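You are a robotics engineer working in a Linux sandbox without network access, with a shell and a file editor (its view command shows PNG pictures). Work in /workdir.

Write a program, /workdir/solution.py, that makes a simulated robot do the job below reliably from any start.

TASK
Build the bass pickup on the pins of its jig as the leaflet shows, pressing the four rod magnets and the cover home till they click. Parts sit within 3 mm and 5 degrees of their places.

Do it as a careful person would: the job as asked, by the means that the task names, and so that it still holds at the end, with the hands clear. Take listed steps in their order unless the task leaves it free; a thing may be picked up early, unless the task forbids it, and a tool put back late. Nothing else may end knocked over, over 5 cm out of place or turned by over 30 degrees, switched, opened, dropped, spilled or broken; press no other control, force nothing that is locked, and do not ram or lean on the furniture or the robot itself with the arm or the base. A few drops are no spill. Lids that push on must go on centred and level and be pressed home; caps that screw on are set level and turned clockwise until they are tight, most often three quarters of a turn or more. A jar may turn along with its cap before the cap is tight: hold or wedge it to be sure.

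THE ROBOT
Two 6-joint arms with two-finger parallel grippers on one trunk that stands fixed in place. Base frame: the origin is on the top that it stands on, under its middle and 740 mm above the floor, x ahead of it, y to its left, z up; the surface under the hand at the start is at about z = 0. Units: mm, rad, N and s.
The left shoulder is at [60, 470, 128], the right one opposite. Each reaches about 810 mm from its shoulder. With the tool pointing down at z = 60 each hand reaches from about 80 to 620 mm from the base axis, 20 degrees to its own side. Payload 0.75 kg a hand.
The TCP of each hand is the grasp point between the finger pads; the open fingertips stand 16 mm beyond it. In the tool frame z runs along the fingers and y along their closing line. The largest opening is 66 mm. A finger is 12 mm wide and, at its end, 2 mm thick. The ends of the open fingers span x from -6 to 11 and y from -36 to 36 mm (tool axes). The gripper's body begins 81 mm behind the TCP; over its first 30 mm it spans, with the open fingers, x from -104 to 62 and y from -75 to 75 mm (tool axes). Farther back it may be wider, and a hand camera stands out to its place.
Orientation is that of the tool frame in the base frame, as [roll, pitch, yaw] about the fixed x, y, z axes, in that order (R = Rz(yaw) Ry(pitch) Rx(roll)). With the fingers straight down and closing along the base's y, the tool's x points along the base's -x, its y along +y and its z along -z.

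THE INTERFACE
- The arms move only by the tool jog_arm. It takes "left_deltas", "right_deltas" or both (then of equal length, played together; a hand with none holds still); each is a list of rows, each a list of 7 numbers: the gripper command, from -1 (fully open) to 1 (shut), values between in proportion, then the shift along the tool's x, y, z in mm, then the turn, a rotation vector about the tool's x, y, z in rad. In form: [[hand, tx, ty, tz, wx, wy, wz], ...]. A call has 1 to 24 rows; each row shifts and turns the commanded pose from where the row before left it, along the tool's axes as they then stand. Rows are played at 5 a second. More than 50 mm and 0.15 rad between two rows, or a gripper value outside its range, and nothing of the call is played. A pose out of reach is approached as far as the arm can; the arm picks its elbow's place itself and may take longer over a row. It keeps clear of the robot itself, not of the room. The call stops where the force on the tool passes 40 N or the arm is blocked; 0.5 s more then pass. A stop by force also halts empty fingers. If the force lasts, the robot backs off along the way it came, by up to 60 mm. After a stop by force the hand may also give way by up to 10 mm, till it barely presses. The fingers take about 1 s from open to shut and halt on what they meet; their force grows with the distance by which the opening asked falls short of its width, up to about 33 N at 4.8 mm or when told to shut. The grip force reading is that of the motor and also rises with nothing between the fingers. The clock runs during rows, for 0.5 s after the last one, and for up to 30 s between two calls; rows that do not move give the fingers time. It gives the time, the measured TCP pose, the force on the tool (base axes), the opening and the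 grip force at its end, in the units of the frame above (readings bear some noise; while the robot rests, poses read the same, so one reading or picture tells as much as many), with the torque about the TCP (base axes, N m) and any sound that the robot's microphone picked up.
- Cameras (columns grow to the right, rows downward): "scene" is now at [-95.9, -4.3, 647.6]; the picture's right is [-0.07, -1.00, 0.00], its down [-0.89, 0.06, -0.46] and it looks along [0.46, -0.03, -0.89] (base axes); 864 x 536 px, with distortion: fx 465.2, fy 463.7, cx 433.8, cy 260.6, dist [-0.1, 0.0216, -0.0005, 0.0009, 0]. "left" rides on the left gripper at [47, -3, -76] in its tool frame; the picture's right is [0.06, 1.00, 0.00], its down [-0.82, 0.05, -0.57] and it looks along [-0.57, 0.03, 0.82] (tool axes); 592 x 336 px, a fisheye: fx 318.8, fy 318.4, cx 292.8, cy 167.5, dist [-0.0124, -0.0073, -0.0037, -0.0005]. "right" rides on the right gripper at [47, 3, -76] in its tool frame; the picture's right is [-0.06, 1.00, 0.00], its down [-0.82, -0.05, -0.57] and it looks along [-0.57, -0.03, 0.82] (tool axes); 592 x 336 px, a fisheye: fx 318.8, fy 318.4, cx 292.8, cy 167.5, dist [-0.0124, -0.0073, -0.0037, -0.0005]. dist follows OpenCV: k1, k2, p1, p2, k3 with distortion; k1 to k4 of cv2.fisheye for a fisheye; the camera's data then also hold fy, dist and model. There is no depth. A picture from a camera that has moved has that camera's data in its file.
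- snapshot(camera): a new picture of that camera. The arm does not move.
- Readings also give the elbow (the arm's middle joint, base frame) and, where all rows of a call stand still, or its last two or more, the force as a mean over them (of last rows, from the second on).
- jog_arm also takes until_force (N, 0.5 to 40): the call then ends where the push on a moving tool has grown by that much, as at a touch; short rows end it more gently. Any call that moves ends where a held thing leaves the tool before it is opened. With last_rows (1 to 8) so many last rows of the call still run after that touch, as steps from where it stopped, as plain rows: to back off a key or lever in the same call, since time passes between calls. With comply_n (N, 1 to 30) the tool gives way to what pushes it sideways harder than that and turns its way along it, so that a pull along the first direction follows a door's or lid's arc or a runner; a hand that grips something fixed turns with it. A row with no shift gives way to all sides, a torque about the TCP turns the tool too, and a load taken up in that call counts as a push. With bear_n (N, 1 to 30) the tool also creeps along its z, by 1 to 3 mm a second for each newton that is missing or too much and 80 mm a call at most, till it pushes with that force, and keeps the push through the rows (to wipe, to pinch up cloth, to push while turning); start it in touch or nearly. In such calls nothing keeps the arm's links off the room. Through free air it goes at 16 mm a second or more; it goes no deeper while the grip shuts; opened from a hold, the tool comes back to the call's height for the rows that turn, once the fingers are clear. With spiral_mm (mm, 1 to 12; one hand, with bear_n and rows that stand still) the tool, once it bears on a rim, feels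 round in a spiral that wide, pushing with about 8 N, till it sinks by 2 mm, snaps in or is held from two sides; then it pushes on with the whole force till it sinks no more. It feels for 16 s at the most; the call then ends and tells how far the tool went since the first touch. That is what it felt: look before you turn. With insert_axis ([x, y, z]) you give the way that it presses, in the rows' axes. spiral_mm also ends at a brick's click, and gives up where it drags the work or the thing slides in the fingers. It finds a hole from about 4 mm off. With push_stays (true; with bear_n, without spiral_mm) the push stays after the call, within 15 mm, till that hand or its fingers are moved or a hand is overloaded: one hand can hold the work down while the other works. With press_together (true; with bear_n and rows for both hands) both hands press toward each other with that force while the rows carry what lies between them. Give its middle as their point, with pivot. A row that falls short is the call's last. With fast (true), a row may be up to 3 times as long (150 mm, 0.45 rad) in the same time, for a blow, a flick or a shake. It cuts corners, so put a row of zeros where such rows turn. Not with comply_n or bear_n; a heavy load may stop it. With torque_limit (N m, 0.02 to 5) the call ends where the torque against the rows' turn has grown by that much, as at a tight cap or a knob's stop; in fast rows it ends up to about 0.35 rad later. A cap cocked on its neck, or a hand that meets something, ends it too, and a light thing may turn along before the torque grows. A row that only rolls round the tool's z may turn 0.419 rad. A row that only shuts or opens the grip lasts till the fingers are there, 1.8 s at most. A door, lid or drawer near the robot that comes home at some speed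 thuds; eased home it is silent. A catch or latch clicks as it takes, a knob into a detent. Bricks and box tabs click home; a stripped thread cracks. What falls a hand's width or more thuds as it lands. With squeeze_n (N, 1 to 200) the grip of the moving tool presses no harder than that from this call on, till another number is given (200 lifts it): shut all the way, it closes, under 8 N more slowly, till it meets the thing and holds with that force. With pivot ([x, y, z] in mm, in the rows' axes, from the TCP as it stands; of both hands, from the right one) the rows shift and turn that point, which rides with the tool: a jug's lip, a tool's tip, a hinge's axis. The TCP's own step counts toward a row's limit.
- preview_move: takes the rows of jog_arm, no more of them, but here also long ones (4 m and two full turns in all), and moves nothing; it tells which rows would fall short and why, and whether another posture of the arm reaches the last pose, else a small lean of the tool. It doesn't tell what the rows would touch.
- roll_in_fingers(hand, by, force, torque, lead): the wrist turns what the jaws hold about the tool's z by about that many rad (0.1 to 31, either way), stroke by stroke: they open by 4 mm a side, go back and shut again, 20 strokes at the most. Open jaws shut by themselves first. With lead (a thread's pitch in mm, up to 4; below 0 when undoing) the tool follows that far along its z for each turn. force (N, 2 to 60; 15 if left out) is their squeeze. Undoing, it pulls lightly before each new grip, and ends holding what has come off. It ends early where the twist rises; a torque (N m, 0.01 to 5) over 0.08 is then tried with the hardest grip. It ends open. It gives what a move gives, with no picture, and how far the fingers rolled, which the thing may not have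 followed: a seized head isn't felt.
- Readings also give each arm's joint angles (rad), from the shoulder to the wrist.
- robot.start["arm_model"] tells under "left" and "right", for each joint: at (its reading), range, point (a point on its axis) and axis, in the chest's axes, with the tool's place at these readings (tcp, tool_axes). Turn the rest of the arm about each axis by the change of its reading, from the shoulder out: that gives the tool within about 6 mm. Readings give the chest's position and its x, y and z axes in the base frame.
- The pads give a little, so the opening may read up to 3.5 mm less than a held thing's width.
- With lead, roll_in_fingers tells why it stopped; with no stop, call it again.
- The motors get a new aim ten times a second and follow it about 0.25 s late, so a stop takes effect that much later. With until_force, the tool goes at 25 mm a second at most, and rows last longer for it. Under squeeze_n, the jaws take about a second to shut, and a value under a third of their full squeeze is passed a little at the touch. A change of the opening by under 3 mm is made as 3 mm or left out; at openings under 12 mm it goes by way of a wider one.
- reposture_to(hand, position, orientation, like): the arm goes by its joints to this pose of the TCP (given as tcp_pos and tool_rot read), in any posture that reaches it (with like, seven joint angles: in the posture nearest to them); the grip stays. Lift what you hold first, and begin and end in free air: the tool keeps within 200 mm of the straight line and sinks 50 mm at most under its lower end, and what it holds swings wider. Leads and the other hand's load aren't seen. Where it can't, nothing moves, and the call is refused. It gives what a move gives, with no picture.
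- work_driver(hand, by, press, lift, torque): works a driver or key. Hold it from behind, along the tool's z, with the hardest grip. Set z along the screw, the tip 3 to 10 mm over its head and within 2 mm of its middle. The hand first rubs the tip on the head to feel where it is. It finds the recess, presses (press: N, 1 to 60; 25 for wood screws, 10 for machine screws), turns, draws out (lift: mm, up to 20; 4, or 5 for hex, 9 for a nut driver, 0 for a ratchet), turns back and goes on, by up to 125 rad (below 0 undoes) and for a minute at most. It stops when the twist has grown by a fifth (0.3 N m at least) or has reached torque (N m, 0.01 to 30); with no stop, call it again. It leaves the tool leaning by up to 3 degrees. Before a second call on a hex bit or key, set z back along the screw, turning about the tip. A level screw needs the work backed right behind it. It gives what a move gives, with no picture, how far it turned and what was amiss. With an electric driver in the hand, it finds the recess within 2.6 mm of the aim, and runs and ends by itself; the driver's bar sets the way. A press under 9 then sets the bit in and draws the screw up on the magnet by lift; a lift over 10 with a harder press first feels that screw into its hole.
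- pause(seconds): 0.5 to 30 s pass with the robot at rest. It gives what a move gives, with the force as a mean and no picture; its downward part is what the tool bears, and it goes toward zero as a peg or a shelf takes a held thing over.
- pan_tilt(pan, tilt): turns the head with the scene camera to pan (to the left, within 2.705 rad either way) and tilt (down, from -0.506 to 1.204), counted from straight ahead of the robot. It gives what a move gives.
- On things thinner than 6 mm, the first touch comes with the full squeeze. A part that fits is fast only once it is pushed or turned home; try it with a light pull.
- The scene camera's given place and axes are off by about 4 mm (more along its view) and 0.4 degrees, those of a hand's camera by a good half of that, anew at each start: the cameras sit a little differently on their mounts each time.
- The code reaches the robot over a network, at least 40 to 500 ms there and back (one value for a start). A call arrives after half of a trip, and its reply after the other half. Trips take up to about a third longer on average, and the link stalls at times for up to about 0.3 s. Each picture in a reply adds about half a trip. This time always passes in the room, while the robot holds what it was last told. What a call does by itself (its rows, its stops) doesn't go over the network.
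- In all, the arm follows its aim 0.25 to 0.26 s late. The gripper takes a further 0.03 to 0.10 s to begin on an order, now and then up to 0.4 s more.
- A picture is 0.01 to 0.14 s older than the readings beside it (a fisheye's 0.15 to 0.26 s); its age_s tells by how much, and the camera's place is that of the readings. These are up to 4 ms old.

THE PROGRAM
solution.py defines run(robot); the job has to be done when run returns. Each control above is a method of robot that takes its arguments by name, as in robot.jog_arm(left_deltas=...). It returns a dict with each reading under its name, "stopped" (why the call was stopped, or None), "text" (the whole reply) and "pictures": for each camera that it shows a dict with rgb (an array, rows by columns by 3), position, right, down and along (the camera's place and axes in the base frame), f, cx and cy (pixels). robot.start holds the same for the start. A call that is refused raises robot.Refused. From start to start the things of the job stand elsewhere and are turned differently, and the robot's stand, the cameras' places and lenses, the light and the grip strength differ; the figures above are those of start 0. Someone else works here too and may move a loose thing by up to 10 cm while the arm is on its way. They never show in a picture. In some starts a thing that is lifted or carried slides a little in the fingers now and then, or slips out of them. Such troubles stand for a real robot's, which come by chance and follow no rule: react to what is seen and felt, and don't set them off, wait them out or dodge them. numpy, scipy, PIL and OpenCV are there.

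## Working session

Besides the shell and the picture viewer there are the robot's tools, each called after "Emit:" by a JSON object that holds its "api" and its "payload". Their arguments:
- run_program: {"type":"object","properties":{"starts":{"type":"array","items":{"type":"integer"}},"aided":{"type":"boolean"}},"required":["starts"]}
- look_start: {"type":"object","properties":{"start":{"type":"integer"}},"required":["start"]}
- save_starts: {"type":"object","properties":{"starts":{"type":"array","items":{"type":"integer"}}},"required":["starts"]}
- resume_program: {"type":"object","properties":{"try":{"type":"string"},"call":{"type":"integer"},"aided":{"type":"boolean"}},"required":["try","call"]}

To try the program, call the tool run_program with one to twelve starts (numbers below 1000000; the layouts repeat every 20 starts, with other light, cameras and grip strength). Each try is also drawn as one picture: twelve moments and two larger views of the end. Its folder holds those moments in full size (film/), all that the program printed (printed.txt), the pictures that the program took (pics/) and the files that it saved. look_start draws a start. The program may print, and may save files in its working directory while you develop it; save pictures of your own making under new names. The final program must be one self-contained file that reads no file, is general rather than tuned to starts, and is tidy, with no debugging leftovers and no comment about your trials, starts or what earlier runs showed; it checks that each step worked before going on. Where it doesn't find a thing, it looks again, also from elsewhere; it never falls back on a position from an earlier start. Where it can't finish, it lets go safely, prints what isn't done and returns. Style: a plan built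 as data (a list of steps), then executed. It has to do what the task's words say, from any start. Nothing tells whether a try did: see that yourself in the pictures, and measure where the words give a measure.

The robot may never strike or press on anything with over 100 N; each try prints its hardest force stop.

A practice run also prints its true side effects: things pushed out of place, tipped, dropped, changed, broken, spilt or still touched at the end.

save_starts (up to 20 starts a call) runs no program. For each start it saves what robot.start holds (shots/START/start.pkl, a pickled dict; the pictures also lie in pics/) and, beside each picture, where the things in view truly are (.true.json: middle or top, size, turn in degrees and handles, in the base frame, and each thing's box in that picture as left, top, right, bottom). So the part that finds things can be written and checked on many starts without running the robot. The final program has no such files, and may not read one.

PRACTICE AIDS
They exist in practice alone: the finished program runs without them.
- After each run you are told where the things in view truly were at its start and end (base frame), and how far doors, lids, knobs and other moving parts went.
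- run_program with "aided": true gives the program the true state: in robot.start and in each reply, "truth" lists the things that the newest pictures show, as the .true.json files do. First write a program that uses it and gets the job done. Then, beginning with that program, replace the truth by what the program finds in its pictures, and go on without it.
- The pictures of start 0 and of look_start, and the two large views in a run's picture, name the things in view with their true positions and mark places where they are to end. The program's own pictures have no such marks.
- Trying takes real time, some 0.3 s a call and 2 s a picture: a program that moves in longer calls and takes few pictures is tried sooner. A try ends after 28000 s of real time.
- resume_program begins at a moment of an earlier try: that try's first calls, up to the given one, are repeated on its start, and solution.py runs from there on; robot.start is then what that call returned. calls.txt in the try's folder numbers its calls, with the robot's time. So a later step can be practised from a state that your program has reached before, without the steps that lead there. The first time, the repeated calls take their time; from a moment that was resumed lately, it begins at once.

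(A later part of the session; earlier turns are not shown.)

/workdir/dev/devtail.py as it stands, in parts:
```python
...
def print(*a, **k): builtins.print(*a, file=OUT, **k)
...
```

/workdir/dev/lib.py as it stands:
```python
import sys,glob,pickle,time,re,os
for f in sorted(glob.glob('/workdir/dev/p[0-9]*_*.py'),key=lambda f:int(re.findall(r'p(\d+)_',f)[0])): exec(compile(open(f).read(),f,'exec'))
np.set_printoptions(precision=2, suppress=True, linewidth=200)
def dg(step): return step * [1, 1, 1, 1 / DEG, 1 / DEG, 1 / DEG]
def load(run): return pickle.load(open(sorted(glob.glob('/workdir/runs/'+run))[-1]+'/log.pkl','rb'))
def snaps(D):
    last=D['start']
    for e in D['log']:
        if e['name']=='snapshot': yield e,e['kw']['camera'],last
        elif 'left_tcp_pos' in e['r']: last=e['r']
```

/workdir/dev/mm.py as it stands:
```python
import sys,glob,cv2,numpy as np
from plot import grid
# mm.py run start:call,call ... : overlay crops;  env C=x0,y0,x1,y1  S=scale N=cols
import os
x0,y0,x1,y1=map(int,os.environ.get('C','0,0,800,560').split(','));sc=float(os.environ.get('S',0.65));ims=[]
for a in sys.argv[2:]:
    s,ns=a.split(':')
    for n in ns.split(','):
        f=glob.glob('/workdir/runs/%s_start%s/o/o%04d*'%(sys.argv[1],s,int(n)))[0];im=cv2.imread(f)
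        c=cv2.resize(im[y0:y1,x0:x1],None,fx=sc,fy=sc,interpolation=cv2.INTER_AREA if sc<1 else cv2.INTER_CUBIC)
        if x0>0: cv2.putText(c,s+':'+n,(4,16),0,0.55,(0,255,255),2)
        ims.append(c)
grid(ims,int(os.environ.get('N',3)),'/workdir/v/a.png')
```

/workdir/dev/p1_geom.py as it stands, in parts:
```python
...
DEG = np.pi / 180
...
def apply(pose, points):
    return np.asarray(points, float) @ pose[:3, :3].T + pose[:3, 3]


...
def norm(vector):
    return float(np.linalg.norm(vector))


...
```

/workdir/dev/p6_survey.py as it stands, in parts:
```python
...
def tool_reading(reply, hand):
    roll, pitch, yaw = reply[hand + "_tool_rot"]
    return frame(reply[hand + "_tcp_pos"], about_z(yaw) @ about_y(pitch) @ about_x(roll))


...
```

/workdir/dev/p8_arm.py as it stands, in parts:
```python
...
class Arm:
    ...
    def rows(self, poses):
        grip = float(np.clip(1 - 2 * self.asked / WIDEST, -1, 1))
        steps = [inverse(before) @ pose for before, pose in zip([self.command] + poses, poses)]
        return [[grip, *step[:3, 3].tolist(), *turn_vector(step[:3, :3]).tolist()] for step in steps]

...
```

View /workdir/v/a.png

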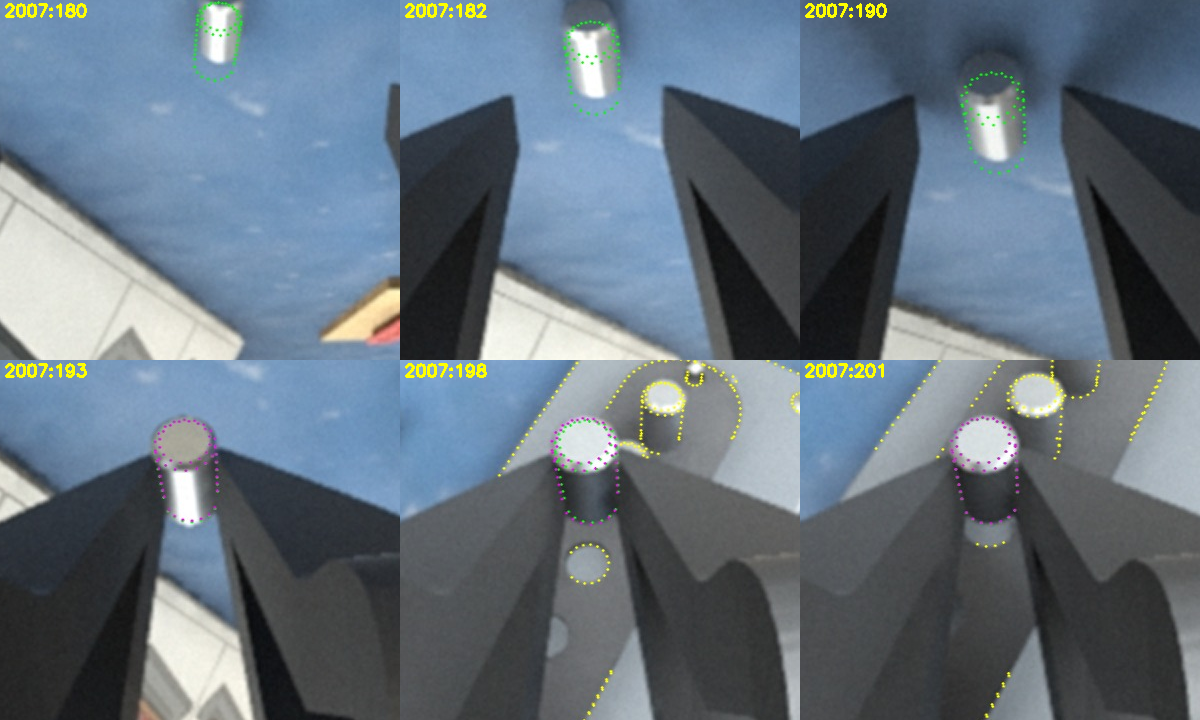

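```bash
cd /workdir/dev; grep -v "^  t [TF][a-z]* [0-9] [^F]*$" /workdir/runs/039_start3008/out.txt | cut -c1-125 | awk '/done: magnet 3/{n++} n>=1' | grep -v "^  a " | head -42; grep -A22 Traceback /workdir/runs/039_start3008/out.txt | grep -v "^    " | cut -c60-
```

```text
done: magnet 3 pressed into the long plate
#432 STAGE magnet right h38 l30 r0.0 a0 g14 e1 cost 3.5 at [  64. -302.    5.]
  s #434 magnet m0.00 [0. 0. 0. 0.]
magnet 4 pressed into the long plate: the magnet is not where it was
#444 STAGE magnet right h308 l20 r-0.2 a0 g8 e0 cost 4.5 at [  42. -248.    5.]
  s #446 magnet m0.47 [-2.6  1.8 -0.1 -2.8]
  s #448 magnet m0.44 [ 0.1 -0.  -0.   0.3]
  t True 21 [ 0.5  0.2 -1.1  0.4 -0.5  0.4] F[-1.1 -9.5  8.4]
  s #470 magnet m0.62 [-1.3 -0.6  0.2 -0.1]
  g 8.0 [ 2.7 -0.  16.5]
  t True 4 [1.5 0.  0.8 0.2 0.4 0.6] F[5.4 7.2 9.1]
#494 SEAT magnet right h150 l-40 r0.0 a-6 g14 e0 cost 0.8 at [230. -60.   5.]
  s #497 magnet m0.71 [-0.1  1.5 -0.3 -0.6]
  s #499 magnet m0.70 [ 0.2 -0.3  0.5  0. ]
  t True 8 [-1.2  0.5 -1.3 -0.8 -0.6  0.7] F[6.  4.6 5.2]
  s #508 magnet m0.58 [ 0.3 -0.   0.2  0. ]
  g 8.0 [ 1.6  0.  17.3]
    #526  {'heard': 'snap'}
  t True 7 [-0.6  0.5  0.7 -0.3  0.6 -0.5] F[ 2.  -1.8  7.3]
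  s #531 magnet m0.65 [ 0.2  0.2  0.  -0. ]
  s #531 magnet m0.65 [ 0.2 -0.2 -0.  -0. ]
  c [ 0.2 -0.2  0.  -0.   0.1 -0. ]
done: magnet 4 pressed into the long plate
#538 SEAT coil right h330 l0 r0.0 a0 g14 e0 cost 0.3 at [ 397. -376.    0.]
  s #540 coil m0.75 [-0.8 -2.8  0.  -0.6]
  s #542 coil m0.66 [-0.2 -0.1 -0.  -0. ]
  s #548 coil m0.51 [-0.2  0.1  0.2 -0.1]
  g 24.0 [ 3.7 -0.  17.8]
  t True 21 [ 1.3 -0.6  9.7  0.   0.4 -0.1] F[0.9 2.1 8.3]
  p 5 F[-2.6 -4.9 -0.8]
  p 8 F[-1.4 -3.1 -0.1]
  l #586 m0.65 slid [-0.9  0.  -2.4 -1.3]
  p 11 F[-3.5 -4.7 -0.5]
  t True 19 [ 0.5 -0.7  7.4 -0.3 -0.2 -0.1] F[2.4 4.1 5.4]
  p 5 F[-1.4 -3.5  1.8]
  p 8 F[-2.  -3.6 -0.8]
  p 11 F[0.8 2.  1.4]
  t True 18 [ 1.3 -0.6  6.1  0.1 -0.1 -0.1] F[ 6.  10.9  8.2]
  p 5 F[-2.1 -4.4 -1.1]
  p 8 F[-2.8 -4.6 -1.3]
  t True 14 [ 0.8 -0.4  8.3  0.1  0.1  0.1] F[2.1 4.4 6.3]
  p 5 F[-4.6 -7.4 -1.4]
```

```bash
cd /workdir/dev; grep -v "^  t [TF][a-z]* [0-9] [^F]*$" /workdir/runs/039_start3008/out.txt | cut -c1-125 | awk '/done: long/{n++} /done: magnet 1/{exit} n>=1' | grep -v "^  s .*m0.[0-2]" | head -52; grep -A22 Traceback /workdir/runs/039_start3008/out.txt | grep "File" | sed 's/.*line//' | tr '\n' ';'
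```

```text
done: long plate onto the pins
#97 SEAT magnet left h232 l-40 r0.0 a-6 g14 e0 cost 0.9 at [190.  68.   5.]
  s #99 magnet m0.69 [-2.1  1.8  0.2  4.3]
  s #101 magnet m0.70 [0.2 0.1 0.1 0.3]
  t True 10 [-0.9  1.1 -0.7  0.2 -0.3  0.1] F[ 4.7  2.4 13.2]
  s #112 magnet m0.75 [-0.2 -0.   0.2  0.2]
  g 8.0 [ 1.1 -0.  17.1]
  a #120 [ 0.7 -0.8 33.2  0.4 -0.  -0.5] m0.61 slid [-0.  -0.  -0.   0.1] jig m0.69 [-0.7  0.1  0.4]
  a #123 [ 0.1 -0.3  9.7  0.1  0.3  0.2] m0.55 slid [0. 0. 0. 0.] jig m0.64 [-0.4  0.   0.2]
  t True 5 [-0.6 -0.1  4.6  0.2  0.5  0.3] F[-4.2  4.2  5.3]
    #129  {' first touch': [0.3, 1.4, -5.3]}
  t True 4 [-1.3 -1.5 -0.4 -1.3  2.1 -0.9] F[2.9 1.2 9.4]
    #135  {' first touch': [-0.3, 3.7, -3.8]}
  c False
  s #143 magnet m0.34 [ 0.9  1.3  0.3 -0. ]
  c [ 1.3 -0.9  1.5  0.3  0.5  0. ]
  PRESS magnet 9
  t False 13 [ 0.1 -0.2  3.7  0.4 -0.4  0. ] F[ 3.5 -6.4  2.7]
  p 9 F[ 0.3 -0.1  1.3]
  s #169 magnet m0.36 [ 3.7  0.3 -0.6 -0. ]
  s #169 magnet m0.35 [ 3.7  0.4 -1.1  0. ]
  c False
  c False
  s #175 magnet m0.44 [ 0.1 -0.9 -0.1  0. ]
  s #175 magnet m0.42 [ 0.  -1.1 -0.1  0. ]
  c [-0.9 -0.1 -0.1  0.1 -0.3  0. ]
  PRESS magnet 11
  t False 13 [ 0.6  0.7  4.1  0.6 -0.6 -0.2] F[-2.   2.6  1.9]
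  p 11 F[-0.8  0.1  0.7]
  c False
  c False
  s #207 magnet m0.38 [ 0.5 -1.1 -0.1 -0. ]
  s #207 magnet m0.40 [ 0.5 -1.3 -0.1 -0. ]
  c [-1.1 -0.5 -0.1  0.1 -0.3 -0. ]
  PRESS magnet 13
  t True 0 [ -1.    0.1 -12.5  -0.1   0.1   0. ] F[ 1.4 -2.3  4.9]
  p 13 F[ 0.1 -1.   0.4]
  c False
  s #223 magnet m0.48 [0.5 1.7 0.2 0. ]
  s #223 magnet m0.50 [0.6 1.4 0.2 0. ]
  c [ 1.7 -0.5  0.2  0.2  0.5  0. ]
 1907, in run; 1811, in run; 1786, in carry_out; 1772, in clear_hands; 1080, in rise; 1877, in g; 1015, in steer; 979, in follow;
```

```bash
cd /workdir/dev; cat > t63.py <<'EOF'
import sys, pickle, numpy as np
D = pickle.load(open('/workdir/runs/%s/log.pkl' % sys.argv[1], 'rb'))['log']; a, b = int(sys.argv[2]), int(sys.argv[3]); seat = np.array(eval(sys.argv[4]))
for e in D:
    if a <= e['n'] <= b and e['name'] == 'jog_arm':
        hand = 'left' if 'left_deltas' in e['kw'] else 'right'; r = e['r']
        T = [t for t in r['truth'] if 'rod' in t['name']]; t = min(T, key=lambda t: np.linalg.norm(t['centre'] - seat))
        print(e['n'], r['time'], {k: v for k, v in e['kw'].items() if 'delta' not in k and 'axis' not in k}, r[hand + '_tcp_pos'], r[hand + '_tool_rot'], np.round(r.get(hand + '_mean force', r[hand + '_ft_force']), 0), t['centre'], t['tilt'], r[hand + '_opening'])
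EOF
python3 t63.py 039_start3008 124 137 320,8.5,40; python3 t63.py 039_start2007 210 221 270,20.5,40
```

```text
124 221.1 {} [319.6, 21.9, 51.6] [3.133, -0.855, -1.852] [-1.  1.  3.] [318.0, 6.0, 43.0] 18 8.0
125 222.6 {} [320.1, 21.5, 51.1] [3.136, -0.857, -1.852] [ 2. -0.  3.] [319.0, 6.0, 42.0] 18 8.0
126 224.1 {} [320.0, 21.6, 50.8] [3.136, -0.857, -1.852] [-0.  1.  4.] [319.0, 5.0, 42.0] 18 8.0
127 225.5 {} [320.2, 21.1, 50.8] [3.136, -0.86, -1.852] [0. 2. 5.] [319.0, 5.0, 42.0] 18 8.0
128 227.0 {} [320.2, 21.0, 50.8] [3.138, -0.861, -1.853] [-4.  4.  5.] [319.0, 5.0, 42.0] 18 8.0
129 244.5 {'bear_n': 9, 'spiral_mm': 2} [320.6, 22.2, 45.5] [-3.131, -0.869, -1.887] [-2.  2. 10.] [319.0, 7.0, 41.0] 12 8.0
130 245.9 {'until_force': 0.5} [320.6, 22.2, 45.4] [-3.131, -0.869, -1.887] [ 1. -0. -1.] [319.0, 7.0, 41.0] 12 8.0
131 247.4 {} [320.9, 22.0, 45.4] [-3.124, -0.871, -1.892] [ 3. -1.  1.] [320.0, 7.0, 41.0] 12 8.0
132 248.8 {} [320.5, 21.6, 45.4] [-3.124, -0.871, -1.894] [-1.  2.  1.] [319.0, 7.0, 41.0] 12 8.0
133 250.4 {} [320.8, 21.1, 45.4] [-3.119, -0.873, -1.897] [-6.  7.  4.] [320.0, 6.0, 42.0] 12 8.0
134 251.9 {} [321.3, 20.1, 45.5] [-3.101, -0.889, -1.909] [3. 1. 9.] [320.0, 5.0, 42.0] 13 8.0
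135 268.9 {'bear_n': 9, 'spiral_mm': 3.5} [320.8, 23.7, 41.8] [-3.089, -0.898, -1.881] [ 2.  0. 11.] [320.0, 9.0, 40.0] 18 8.0
136 270.2 {'until_force': 0.5} [320.9, 23.5, 41.9] [-3.089, -0.897, -1.885] [ 1. -0.  1.] [320.0, 9.0, 41.0] 18 8.0
137 272.4 {} [321.0, 23.4, 42.2] [-3.089, -0.899, -1.883] [ 1. -1.  0.] [322.0, 18.0, 37.0] 90 18.9
210 303.1 {} [293.7, 6.6, 54.2] [3.084, -1.025, 2.047] [-1. -2.  3.] [271.0, 20.0, 42.0] 2 8.0
211 304.3 {} [293.8, 6.8, 54.1] [3.084, -1.026, 2.045] [-5. -6.  4.] [271.0, 20.0, 42.0] 2 8.0
212 305.5 {} [293.8, 7.2, 54.2] [3.086, -1.026, 2.044] [-5. -7.  5.] [271.0, 21.0, 42.0] 2 8.0
213 322.7 {'bear_n': 9, 'spiral_mm': 2} [292.7, 8.2, 53.9] [3.054, -1.03, 2.075] [-1. -5. 11.] [269.0, 22.0, 42.0] 2 8.0
214 323.4 {'until_force': 0.5} [292.8, 8.3, 54.2] [3.06, -1.032, 2.068] [-1. -2.  0.] [269.0, 22.0, 42.0] 2 8.0
215 324.6 {} [292.9, 6.8, 54.3] [3.07, -1.032, 2.061] [ 0.  2. -1.] [270.0, 21.0, 42.0] 2 8.0
216 325.9 {} [293.7, 6.6, 54.3] [3.07, -1.032, 2.061] [-1.  1.  1.] [271.0, 20.0, 42.0] 2 8.0
217 327.1 {} [294.6, 7.3, 53.9] [3.049, -1.033, 2.082] [-6. -6.  3.] [271.0, 21.0, 42.0] 2 8.0
218 328.2 {} [294.6, 7.3, 53.4] [3.025, -1.044, 2.103] [1. 1. 5.] [271.0, 21.0, 42.0] 3 8.0
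219 345.5 {'bear_n': 9, 'spiral_mm': 3.5} [293.0, 7.6, 52.4] [3.004, -1.052, 2.065] [ 1. -1. 11.] [269.0, 23.0, 42.0] 5 8.0
220 346.5 {'until_force': 0.5} [293.1, 7.5, 52.7] [3.007, -1.053, 2.061] [-2. -1.  1.] [269.0, 23.0, 42.0] 5 8.0
221 348.5 {} [294.6, 7.6, 53.5] [3.005, -1.054, 2.058] [-0. -0.  1.] [275.0, 13.0, 37.0] 90 19.0
```

```bash
cd /workdir/dev; python3 t63.py 039_start3008 111 123 250,40,60 | cut -c1-140; ls /workdir/runs/039_start3008/o | head -14 | tail -6; C=280,100,520,340 S=1.6 N=3 python3 mm.py 039 3008:115,120,123
```

```text
111 197.5 {} [190.8, 79.0, 16.2] [-3.131, 0.696, 0.976] [ 5.  2. 13.] [186.0, 69.0, 5.0] 90 22.7
113 201.0 {} [192.8, 78.1, 16.2] [-3.135, 0.696, 0.984] [ 5. -2.  9.] [189.0, 67.0, 5.0] 90 8.0
114 202.7 {} [191.1, 79.4, 64.6] [-3.133, 0.686, 0.974] [-1.  0. -7.] [186.0, 68.0, 50.0] 72 8.0
117 209.6 {} [290.0, 31.0, 81.1] [-2.557, -0.616, -2.784] [-7.  7. -0.] [286.0, 16.0, 72.0] 28 8.0
118 214.1 {} [318.0, 23.0, 82.6] [-3.142, -0.853, -1.867] [-6.  5.  1.] [316.0, 7.0, 74.0] 18 8.0
119 215.4 {} [321.7, 22.1, 79.5] [3.127, -0.85, -1.859] [-8.  7.  1.] [320.0, 6.0, 71.0] 17 8.0
121 217.5 {} [321.4, 21.2, 65.1] [-3.14, -0.853, -1.864] [ 3. -1.  3.] [320.0, 5.0, 57.0] 18 8.0
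122 218.8 {} [320.6, 21.6, 56.0] [3.141, -0.857, -1.857] [ 2. -1.  4.] [319.0, 6.0, 47.0] 18 8.0
o0048_pick.jpg
o0050_pick.jpg
o0058_pick.jpg
o0061_seat.jpg
o0065_seat.jpg
o0068_seat.jpg
```

View /workdir/v/a.png

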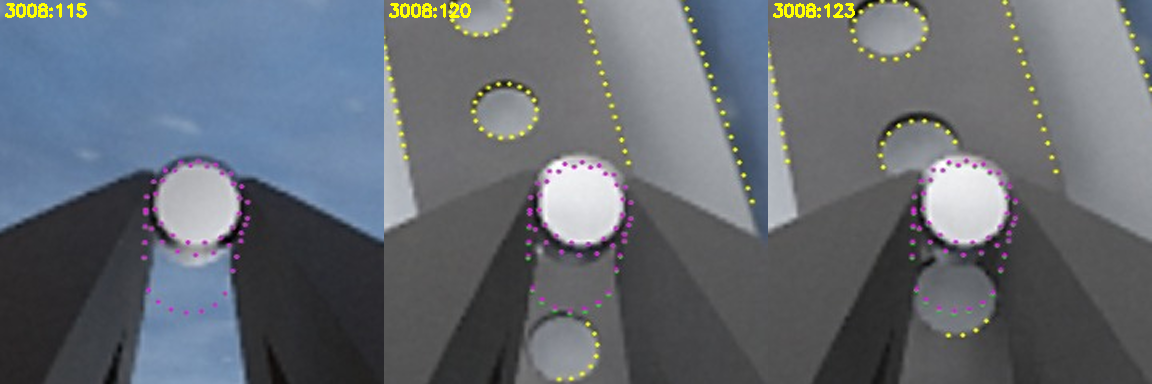

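```bash
cd /workdir/dev; cat > t64.py <<'EOF'
import sys, glob, re, pickle, numpy as np
# true tilt of each carried magnet: after lift and at the seat, with the tool's own turn taken out
from lib import *
n = 0; A = []
for d in sorted(sum([glob.glob('/workdir/runs/%s*' % a) for a in sys.argv[1:]], [])):
    try: T = open(d + '/out.txt').read(); D = pickle.load(open(d + '/log.pkl', 'rb'))['log']
    except: continue
    J = [e for e in D if e['name'] == 'jog_arm' and e['r'].get('truth')]
    for m in re.finditer(r'#(\d+) SEAT magnet (\w+) h\d+ l(-?\d+)', T):
        n0, hand = int(m[1]), m[2]; K = [e for e in J if e['n'] > n0]
        i = next((i for i, e in enumerate(K[:60]) if e['r'][hand + '_opening'] < 9), None)
        if i is None or K[i]['tag'] != 'pick' or any(e['tag'] != 'pick' for e in K[:i]): continue
        out = []; t0 = K[i]['r']['time']
        for e in K[i:i + 9]:
            if not 7 < e['r'][hand + '_opening'] < 9: break
            P = tool_reading(e['r'], hand); R = [t for t in e['r']['truth'] if 'rod' in t['name']]
            if not R: continue
            t = min(R, key=lambda t: norm(t['centre'] - apply(P, [2, 0, 17])))
            if norm(t['centre'] - apply(P, [2, 0, 17])) > 25: continue
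            a = np.arctan2(-P[2, 0], -P[2, 2]) / DEG     # lean, positive at the pick
            tilt = min(t['tilt'], 180 - t['tilt'])
            out.append((e['r']['time'] - t0, a, tilt, t['centre'][2] - P[2, 3]))
        if len(out) < 4: continue
        n += 1; a0 = out[0][1]
        dev = [(t, abs(90 - (a0 - a)) - tilt) for t, a, tilt, z in out]
        A.append(dev[-1][1])
        if max(abs(x) for t, x in dev[-2:]) > 4.5: print(d[-12:], n0, ' '.join('%.0fs:%.0f' % x for x in dev))
print(n, np.percentile(A, [1, 5, 25, 50, 75, 95, 99]))
EOF
python3 t64.py 028 029 030 032 034 037 038 039
```

```text
028_start118 100 0s:0 2s:2 8s:-7 11s:4 12s:5 14s:6 15s:5 17s:5 18s:5
028_start118 160 0s:0 2s:-0 8s:3 8s:4 10s:4 11s:5 12s:5 14s:5 15s:5
028_start118 345 0s:0 2s:-0 8s:-15 11s:4 12s:5 13s:6 14s:6 16s:6 17s:6
032_start108 383 0s:8 2s:6 7s:7 9s:7 10s:7 11s:7 12s:6 14s:6 15s:6
032_start112 94 0s:0 2s:-0 8s:-32 13s:6 14s:6 15s:6 17s:6 18s:7 20s:6
032_start119 95 0s:0 2s:-0 9s:-5 15s:-13 19s:6 20s:5 22s:6 24s:6 26s:6
032_start121 306 0s:0 2s:0 8s:-15 12s:-4 13s:-3 14s:7 15s:7 17s:7 18s:7
034_start126 152 0s:0 2s:1 8s:-30 12s:5 13s:5 15s:4 16s:4 18s:5 19s:5
034_start127 196 0s:1 2s:2 8s:-22 12s:5 13s:6 15s:5 16s:4 17s:5 19s:4
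034_start127 281 0s:0 2s:0 8s:6 9s:7 10s:7 12s:5 13s:5 14s:5 16s:5
034_start138 306 0s:0 1s:-0 7s:-16 11s:5 12s:5 13s:7 14s:7 16s:7 17s:7
034_start139 101 0s:0 2s:1 8s:-8 13s:-13 16s:6 18s:7 19s:6 20s:6 22s:6
034_start139 219 0s:0 2s:-0 8s:2 10s:3 12s:5 13s:5 14s:4 16s:4 18s:5
39_start2007 178 0s:0 2s:1 7s:6 9s:6 10s:5 11s:5 12s:6 14s:5 15s:5
39_start2007 356 0s:0 2s:0 7s:7 9s:7 10s:7 11s:7 12s:5 14s:5 15s:5
39_start3008 97 0s:0 2s:17 9s:-18 13s:-17 14s:-16 16s:-17 18s:-17 20s:-17 22s:-17
39_start3008 322 0s:0 2s:3 8s:-15 12s:6 13s:7 15s:7 17s:8 21s:8 22s:8
39_start4007 208 0s:0 2s:0 8s:-23 12s:5 13s:6 14s:6 15s:5 17s:5 18s:5
39_start4007 300 0s:1 2s:1 7s:7 9s:6 10s:5 11s:5 12s:5 14s:5 15s:5
303 [-3.08 -1.23 -0.24  0.87  1.96  4.54  6.24]
```

```bash
cd /workdir/dev; grep -n "cannot reach" -B7 /workdir/runs/039_start3008/out.txt | cut -c1-140 | head -22; tail -22 /workdir/runs/039_start3008/out.txt | grep -v "\^" | cut -c1-150 | tail -9; python3 - <<'EOF'
from lib import *
D = load('039_start3008')
J = [e for e in D['log'] if e['name']=='jog_arm']
for e in J[-14:]:
    r=e['r']; rows=np.array(e['kw'].get('right_deltas',[[0]*7])); print(e['n'], len(rows), rows[:,1:4].sum(0), r['right_tcp_pos'], r['right_joint angles'], str(r['stopped'])[:30])
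print(D['start']['arm_model']['right']['range'])
EOF
```

```text
224-  a #755 [ 0.6 -0.6  7.  -0.9 -6.3 -0.2] m0.70 slid [ 0.   0.   0.1 -0.1] jig m0.73 [-0.   0.4  0. ]
225-  t True 2 [-0.1 -0.2 -0.4  0.1  0.1 -0. ]
226-  t True 2 [-0.3 -0.1 -0.4  0.2  0.2 -0. ]
227-  t True 2 [ 0.3 -0.3  0.5  0.2  0.1  0.1]
228-  t True 2 [ 0.2 -0.2  0.8  0.2  0.2  0.2]
229-  t True 1 [-0.5  0.  -0.5  0.3  0.4  0.1]
230-  a #765 [ -0.3  -0.7  20.8  -0.6 -10.6   0. ] m0.70 slid [ 0.3 -0.   0.6 -4.7] jig m0.92 [-0.1  0.4  0.2]
231:coil round the magnets: the right hand cannot reach its goal
--
300-  t True 2 [-0.1  0.2 -0.7  0.2  0.1  0.3]
301-  t True 2 [-0.1  0.  -0.9  0.2  0.2  0.3]
302-  t True 2 [0.4 0.2 1.6 0.4 0.3 0.5]
303-  t True 2 [0.1 0.  0.6 0.5 0.3 0.5]
304-  t True 2 [ 0.3 -0.3  1.   0.5  0.3  0.4]
305-  t True 1 [ 0.4 -0.3  0.4  0.5  0.3  0.4]
306-  a #977 [ 0.9 -1.5 23.8 -0.4 -8.5  0.1] m0.71 slid [-0.1  0.  -0.  -0.3] jig m0.93 [-0.   0.5  0.2]
307:coil round the magnets: the right hand cannot reach its goal
--
387-  a #1212 [ 0.6 -0.7  5.5 -1.2 -5.8 -0.5] m0.72 slid [ 0.1 -0.   0.   0.1] jig m0.65 [-0.2  0.5  0.2]
388-  t False 3 [-0.8  0.4 -1.   0.2  0.6  0.1]
389-  t True 1 [ 0.7 -0.1  0.6  0.   0.3  0.1]
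390-  t True 1 [ 0.6 -0.3  1.8  0.1  0.4 -0. ]
    self.follow(self.line(shifted(self.command, self.best_shift(error, weights))))
  File "solution.py", line 979, in follow
    reason = self.play(poses + poses[-1:]) if poses else "there is no free way"
  File "solution.py", line 878, in play
    rows, before, expected = self.rows(part), self.chain.joints(self.read), self.trailing(part)
  File "solution.py", line 852, in trailing
    q = aim - np.clip(aim - q, *self.PLAY)
TypeError: unsupported operand type(s) for -: 'NoneType' and 'float'

1678 2 [ 2.39  1.45 -0.39] [320.1, -13.8, 66.6] [1.117, 0.986, 0.0, 0.55, -0.18, 1.904, 2.651] None
1679 2 [-2.99  0.6  -6.68] [320.0, -13.5, 75.0] [1.117, 0.986, 0.0, 0.52, -0.18, 1.93, 2.648] None
1680 2 [-1.16 -0.51 -2.8 ] [319.8, -13.2, 80.0] [1.117, 0.986, 0.0, 0.503, -0.18, 1.944, 2.646] None
1681 2 [-0.82  0.19  1.25] [319.8, -13.1, 79.9] [1.117, 0.988, 0.0, 0.503, -0.18, 1.944, 2.646] None
1682 2 [-1.74  0.27 -4.54] [318.8, -14.5, 78.6] [1.117, 0.988, 0.0, 0.508, -0.18, 1.946, 2.644] None
1683 2 [2.45 1.67 0.57] [320.3, -12.1, 83.4] [1.117, 1.0, 0.0, 0.464, -0.182, 1.965, 2.639] None
1684 2 [-4.82 -1.56 -7.39] [319.8, -14.1, 86.1] [1.117, 1.004, 0.0, 0.452, -0.183, 1.986, 2.634] None
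1685 2 [-1.27  0.63 -2.14] [319.8, -14.2, 86.6] [1.117, 1.004, 0.0, 0.45, -0.183, 1.988, 2.634] None
1686 2 [ 0.07 -1.04 -1.32] [319.3, -14.4, 88.5] [1.117, 1.004, 0.0, 0.443, -0.183, 1.995, 2.632] None
1687 2 [-0.52  0.94 -0.68] [319.7, -14.4, 91.2] [1.117, 1.004, 0.0, 0.433, -0.185, 2.002, 2.63] None
1688 2 [-0.2  -0.95 -2.68] [319.6, -14.3, 96.6] [1.117, 1.004, 0.0, 0.414, -0.185, 2.016, 2.63] None
1689 2 [-0.51  0.29 -1.39] [319.9, -13.8, 99.9] [1.117, 1.009, 0.0, 0.393, -0.187, 2.028, 2.627] None
1690 2 [-0.49 -1.02 -1.71] [319.7, -13.8, 102.0] [1.117, 1.016, 0.0, 0.37, -0.188, 2.044, 2.625] None
1691 2 [-1.4   0.83 -2.04] [319.1, -14.9, 99.6] [1.117, 1.016, 0.0, 0.38, -0.188, 2.042, 2.625] None
[[-3.05433, 3.05433], [-1.81514, 1.22173], [0.0, 0.0], [0.03491, 3.10669], [-3.05433, 3.05433], [-1.8326, 2.19911], [-3.05433, 3.05433]]
```

```bash
cd /workdir/dev; wc -l p*.py devtail.py; cat p11_job.py
```

```text
  210 p10_grasp.py
  366 p11_job.py
  161 p1_geom.py
  118 p2_shapes.py
  148 p3_view.py
   75 p4_parts.py
   66 p5_chart.py
   80 p6_survey.py
  115 p7_bench.py
  334 p8_arm.py
  142 p9_eyes.py
   28 plot.py
   94 devtail.py
 1937 total


# ---------------------------------------------------------------- the job

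class Guide(namedtuple("Guide", "entry caught free spirals")):
    """The heights over a seat at which its guides meet the part, hold it, and can be left to lead it home;
    and for each go at the seat the width of the spiral in which it is felt for, if it is."""


class Step(namedtuple("Step", "name kind along height guide push clicks")):
    """A part, its seat on the jig, how it is led there, and the push that it takes."""

    @property
    def seat(self):
        return flat(self.along, 0, self.height, 0)


BY_FEEL, BY_SIGHT = (2, 2.5, 3, 3.5), (0, 0, 0, 2, 2.5, 3)

PLAN = [
    Step("long plate onto the pins", LONG_PLATE, 0, BAR_TOP, Guide(8, 5, 2.5, BY_FEEL), 6, False),
    *[Step(f"magnet {number} pressed into the long plate", MAGNET, hole, BAR_TOP + MAGNET_LENGTH / 2,
           Guide(2, 0, 0, (2, 2, 2)), 9, True) for number, hole in enumerate(reversed(HOLES), 1)],
    Step("coil round the magnets", COIL, 0, BAR_TOP + 2, Guide(17, 13, 5, BY_SIGHT), 5, False),
    Step("short plate onto the magnets", SHORT_PLATE, 0, BAR_TOP + 13, Guide(6, 0, 5.85, BY_SIGHT), 5, False),
    Step("cover pressed on", COVER, 0, BAR_TOP + 2, Guide(13, 0, 8, BY_SIGHT), 28, True),
]

Offer = namedtuple("Offer", "arm goal snaps pops")


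class Builder:
    """Carries out the steps of a plan."""

    ATTEMPTS, PRESSES = 12, 3
    SEARCH_POSTURES = np.array([[1.15, 0.1, 1.45, 0, 1.6, 0], [0.8, 0.25, 1.2, 0, 1.8, 0], [0.6, -0.2, 1.8, 0, 1.6, 0]])

    def __init__(self, robot):
        self.survey = Survey(robot.start)
        self.bench = Bench(self.survey)
        self.eyes = Eyes(robot, self.bench)
        self.arms = [Arm(robot, hand, self.bench) for hand in HANDS]
        self.planner = Planner(self.arms, self.bench)
        self.offer = None
        self.unheard = 0

    def wanted(self, steps):
        kinds = [LEAFLET, BOARD, RACK] + sorted((step.kind for step in steps), key=PARTS.index)
        return {kind: kinds.count(kind) for kind in kinds}

    def prepare(self, steps):
        """Finds the jig and the things, and learns how far off each hand's readings are."""
        for arm in self.arms:
            arm.park()
        self.eyes.find_jig()
        self.eyes.look_over(self.wanted(steps))
        for arm in self.arms:
            self.calibrate(arm)
            arm.park()

    def lookouts(self, arm, room):
        """The motors' angles for views of the jig from all sides, with so much room round the hand."""
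        obstacles = self.bench.obstacles()
        for heading, lean in product(range(0, 360, 30), (-35, -15, 0, 20, 42)):
            rotation = tool_axes(heading * DEG, lean * DEG)
            for distance in (86, 106, 126):
                q = arm.angles(frame(self.survey.jig[:3, 3] + 25 * UP - rotation @ [-15, 0, distance], rotation))
                if arm.chain.slack(q) > 0.1 and obstacles.room(arm.balls(q, WIDEST)) > room:
                    yield (heading, lean), q
                    break

    def calibrate(self, arm):
        """Looks at the jig from where the most is to be learnt, till four looks have fitted."""
        used, good = set(), 0
        for count in range(10):
            here = arm.chain.joints(arm.command)

            def worth(lookout):
                (_, lean), q = lookout
                gain = np.linalg.slogdet(self.survey.doubt(self.survey.expect(arm.hand, q)[1]))[1]
                return (gain if good else -abs(lean) * DEG) - 0.15 * np.abs(q - here).max()
            for name, q in sorted(self.lookouts(arm, 24 if good else 32), key=worth, reverse=True):
                way = name not in used and arm.way_to(q)
                used.add(name)
                if way:
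                    arm.follow(way + way[-1:])
                    good += self.eyes.sight_jig(arm, max(0.72 - 0.06 * (count - good), 0.5))
                    break
            if good == 4:
                return
        raise Trouble(f"the {arm.hand} hand does not make out the jig")

    def search(self, kind):
        """Looks for a part that the head does not see from the hands, high over the bench."""
        for arm, posture in product(self.arms, self.SEARCH_POSTURES):
            way = not self.bench.all(kind) and arm.way_to(posture)
            if way:
                arm.follow(way + way[-1:])
                self.eyes.look_for(arm, kind)
                arm.park()

    def choose(self, step):
        """The cheapest move toward a step that the robot agrees to, and the way to its start."""
        things = self.bench.all(step.kind)
        if not things:
            raise Trouble(f"no {step.kind.name} is to be seen")
        ways = {}
        for move in islice(self.planner.moves(things, step.seat), 60):
            arm, tool, end = move.grasp.arm, move.grasp.tool(move.thing), self.planner.destination(move)
            if move.grasp not in ways:
                reached = [arm.as_read(pose) for pose in (backed_off(tool, HOVER), shifted(tool, 3 * UP))]
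                ways[move.grasp] = arm.allows(reached) and arm.way_to(arm.chain.joints(reached[0]))
            if ways[move.grasp] and arm.allows([arm.as_read(shifted(end, lift * UP)) for lift in (HOVER, 3)]):
                return move, ways[move.grasp]
        raise Trouble(f"neither hand can get at the {step.kind.name}")

    def spot(self, arm, thing):
        """Looks at a thing from the hand, and raises Trouble if it is no longer there."""
        view = arm.look()
        if not self.eyes.sight(arm, thing, view, self.bench.solids(thing)):
            self.eyes.misses.append(thing.place)
            self.bench.things.remove(thing)
            raise Trouble(f"the {thing.kind.name} is not where it was")
        return view

    def fetch(self, move, way):
        """Takes the thing and lifts it."""
        thing, grasp, arm = move.thing, move.grasp, move.grasp.arm
        planned = grasp.cost(thing, self.bench.obstacles(thing))
        arm.follow(way)
        view = self.spot(arm, thing)
        for other in self.bench.things:
            if other is not thing and other.kind is not LEAFLET and other.gap(thing.place) < thing.kind.length / 2 + 15:
                self.eyes.sight(arm, other, view, self.bench.solids(other))
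        cost, grasp = self.planner.fitted(grasp, thing, self.bench.obstacles(thing), not isinstance(move.goal, Thing))
        if cost > planned + 2:
            raise Trouble(f"the hand has less room at the {thing.kind.name} than it seemed")
        span = grasp.span(thing.kind)
        arm.asked = span + grasp.gap
        arm.go(backed_off(grasp.tool(thing), 22))
        self.spot(arm, thing)
        tool = grasp.tool(thing)
        if bite_of(thing) == 0:
            arm.touch(tool, gate=12 if grasp.gap < 14 else 4, aim=0.6 if grasp.gap < 14 else 1.0, beyond=4)
        else:
            arm.steer(tool, unit(tool[:3, 3] - backed_off(tool, 1)[:3, 3]), 0.7, 0.5, 7)
        thing.spread = thing.spread + spread_of([0.7, 0.7, 0], [0, 0, 1])
        self.eyes.sight(arm, thing, arm.look(), self.bench.solids(thing))
        miss = offset(arm.pose, grasp.tool(thing))
        if miss[2] > 5.5 or norm(miss[:2]) > 5:
            raise Trouble(f"the fingers did not get round the {thing.kind.name}")
        arm.grip(0, 8)
        if not span - 4 < arm.opening < span + 1.5:
            raise Trouble(f"the fingers did not close on the {thing.kind.name}")
        self.bench.things.remove(thing)
        hold = inverse(arm.pose) @ thing.pose
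        hold = hold if grasp.endwise else squared(thing.kind, hold)
        arm.take(Thing(thing.kind, hold, spread_of(1.5, [0.5, 2, 0.5])), grasp)
        arm.go(shifted(arm.pose, 50 * UP), 0.5)
        return grasp

    def lay_down(self, arm, tool):
        """Sets the load on the mat with the tool at about the given pose."""
        arm.travel(shifted(tool, HOVER * UP))
        arm.go(shifted(tool, 14 * UP))
        arm.touch(tool, gate=0, aim=3, beyond=8)
        arm.let_go()

    def aim(self, arm, work, goal):
        """Looks at the load and the jig; gives the tool's pose that has the load at its goal on the jig."""
        view = arm.look()
        self.eyes.sight_load(arm, view)
        self.eyes.sight(arm, work, view)
        return work.pose @ goal @ inverse(upright_hold(arm.load.kind, arm.load.pose))

    def seat(self, step, arm, goal):
        """Brings the load into its seat's guides, and raises Trouble if it will not go in."""
        work, entry = self.bench.work(), step.guide.entry
        self.eyes.sight_load(arm, arm.look())
        tool = work.pose @ goal @ inverse(upright_hold(step.kind, arm.load.pose))
        arm.travel(shifted(tool, (entry + 32) * UP))
        self.offer = Offer(arm, goal, self.bench.snaps, self.bench.pops)
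        for width in step.guide.spirals:
            tool = self.aim(arm, work, goal)
            arm.go(shifted(tool, (entry + 16) * UP))
            arm.go(shifted(tool, (entry + 8) * UP))
            if (self.plug if step.kind is MAGNET else self.insert)(step, arm, work, goal, width):
                return
            arm.rise(tool[2, 3] + entry + 4 - arm.pose[2, 3])
        raise Trouble(f"the {step.kind.name} does not go into its seat")

    def has_clicked(self):
        return self.bench.snaps > self.offer.snaps

    def plug(self, step, arm, work, goal, width):
        """One go at a magnet's hole, by feel; tells whether the magnet came down to the plate and can be let go.

        A click between two calls is not heard, so no picture is taken while the hand bears down;
        and a magnet is never drawn back from its hole, as the plate would come along if it is fast."""
        tool = self.aim(arm, work, goal)
        for wider in (0, 1.5):
            if not self.has_clicked():
                arm.touch(tool, gate=step.guide.entry + 2.2)
            if offset(arm.pose, tool)[2] > step.guide.entry + 6:
                return self.has_clicked()
            if not self.has_clicked():
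                arm.feel_in(width + wider, step.push)
        return True

    def insert(self, step, arm, work, goal, width):
        """One go at the seat from just over it: by sight, then by feel; tells whether the load can be let go."""
        guide, force = step.guide, min(step.push, 9)
        arm.touch(self.aim(arm, work, goal), gate=guide.entry + 2.2, beyond=-0.8)
        felt, pushes = False, 0
        while not (step.clicks and self.has_clicked()):
            miss = offset(arm.pose, self.aim(arm, work, goal))
            highest = miss[2] + max(norm(miss[3:5]) - DEG, 0) * step.kind.length / 2
            if highest < guide.free + bool(pushes) and norm(miss[:2]) < 2.5:
                break
            stuck = miss[2] > guide.caught + 2 * felt
            if pushes == 3 or stuck and (felt or not width) or norm(miss[:2]) > 3 or miss[2] > guide.entry + 4:
                return False
            if stuck:
                arm.feel_in(width, force)
                felt = True
            else:
                arm.push(force + 3 * pushes)
                pushes += 1
        return True

    def sight_offer(self, step):
        """The pose of the part in its seat's guides as seen from where a hand is or from elsewhere, or None."""
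        arm = next((arm for arm in self.arms if not arm.parked), self.offer.arm)
        seat = step.kind, self.offer.goal, step.guide.entry
        pose = None if arm.parked else self.eyes.sight_seated(arm, *seat)
        if pose is None:
            lookouts = [q for (_, lean), q in self.lookouts(arm, 20) if lean >= 0]
            for q in sorted(lookouts, key=lambda q: norm(q - arm.chain.joints(arm.command)))[2:12:3]:
                way = pose is None and arm.way_to(q)
                if way:
                    arm.asked = WIDEST
                    arm.follow(way + way[-1:])
                    pose = self.eyes.sight_seated(arm, *seat)
        return pose

    def check(self, step):
        """Presses on the part that was left in the guides till it is home; tells whether it is, and records it."""
        goal = self.offer.goal
        for presses in range(self.PRESSES + 1):
            pose = self.sight_offer(step)
            if step.clicks and self.has_clicked():
                home = pose is not None or self.bench.pops == self.offer.pops
            else:
                home = pose is not None and is_near(pose, goal) and (not step.clicks or presses == self.PRESSES)
            if home or pose is None or presses == self.PRESSES:
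                break
            self.press(Thing(step.kind, goal), step.push + 2 * presses, max(offset(pose, goal)[2], 0))
        if home:
            play = offset(pose, goal) * [1, 1, 0, 0, 0, 1] if step.kind is COIL else np.zeros(6)
            self.bench.built.append(Thing(step.kind, nudged(goal, play)))
            self.unheard += step.clicks and not self.has_clicked()
        self.offer = None
        return home

    def press(self, part, force, proud=0.0):
        """Presses a part into its seat with the fingertips: shut on a magnet, else astride the magnets' row."""
        self.clear_hands()
        jig = self.survey.jig
        top, heading, opening = (MAGNET_LENGTH / 2, np.pi / 2, 0) if part.kind is MAGNET else (part.kind.height, 0, 17)
        for _, arm, tool in self.planner.pressings(apply(jig, part.place + top * UP), yaw_of(jig) + heading, opening):
            way = arm.way_to(arm.angles(shifted(tool, HOVER * UP)))
            if way:
                break
        else:
            raise Trouble("no hand can press on the work")
        arm.follow(way)
        work = self.bench.work()
        self.eyes.sight(arm, work, arm.look(), moved_solids(part.solids(), shifted(jig, proud * UP)))
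        tool = work.pose @ inverse(jig) @ tool
        arm.grip(opening, 7)
        arm.go(shifted(tool, (proud + 12) * UP))
        arm.touch(tool, gate=proud + 4, aim=0.8)
        arm.push(min(force, 30))
        arm.go(shifted(arm.pose, HOVER * UP), 0.5)
        arm.grip(WIDEST, 6)

    def mend(self):
        """Presses on the parts that click, till as many as have come loose are heard to go home again."""
        clicking = [(step, part) for step, part in zip(PLAN, self.bench.built) if step.clicks]

        def lacking():
            return len(clicking) - (self.bench.snaps - self.bench.pops) - self.unheard
        for more, (step, part) in product((3, 8), sorted(clicking[::-1], key=lambda entry: entry[0].push)):
            if lacking() > 0:
                self.press(part, step.push + more)
        if lacking() > 0:
            print("a part was pressed again and again, but its click was not heard")
            self.unheard += lacking()

    def attempt(self, steps):
        """Moves one thing toward the first of the steps; tells whether that step is done."""
        step = steps[0]
        if self.offer:
            return self.check(step)
        self.eyes.look_over(self.wanted(steps), step.kind)
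        self.search(step.kind)
        move, way = self.choose(step)
        self.planner.tried.append((move.grasp, move.thing.place))
        grasp = self.fetch(move, way)
        if isinstance(move.goal, Thing):
            self.lay_down(grasp.arm, grasp.toward(move.goal).tool(move.goal))
            self.bench.things.append(move.goal)
            return False
        self.seat(step, grasp.arm, move.goal)
        grasp.arm.let_go()
        return self.check(step)

    def clear_hands(self):
        """Lays down what the hands still hold, and parks them."""
        for arm in self.arms:
            if not arm.parked:
                if arm.load:
                    arm.rise(15)
                    arm.go(shifted(arm.pose, 30 * UP), 0.5)
                    self.lay_down(arm, self.planner.refuge(arm))
                    self.offer = None
                elif arm.pose[2, 3] < 75:
                    arm.let_go()
                arm.asked = WIDEST
                arm.park()

    def carry_out(self, steps):
        """Does the first of the steps, and raises Trouble if it cannot."""
        done, trouble = False, None
        for _ in range(self.ATTEMPTS):
            try:
                self.clear_hands()
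                if not self.offer:
                    self.mend()
                    self.clear_hands()
                if done:
                    return
                done = self.attempt(steps)
            except Trouble as error:
                trouble = error
                print(f"{steps[0].name}: {error}")
        raise Trouble(f"gave up after {self.ATTEMPTS} attempts ({trouble})")

    def give_up(self):
        """Leaves the hands empty and clear, or at least open where they are."""
        try:
            self.clear_hands()
        except Trouble as error:
            print(f"the hands are not clear: {error}")


def run(robot):
    builder, steps = Builder(robot), list(PLAN)
    try:
        builder.prepare(steps)
        while steps:
            builder.carry_out(steps)
            print("done:", steps.pop(0).name)
    except Trouble as error:
        print(f"stopped: {error}; not done: {', '.join(step.name for step in steps)}")
        builder.give_up()
```

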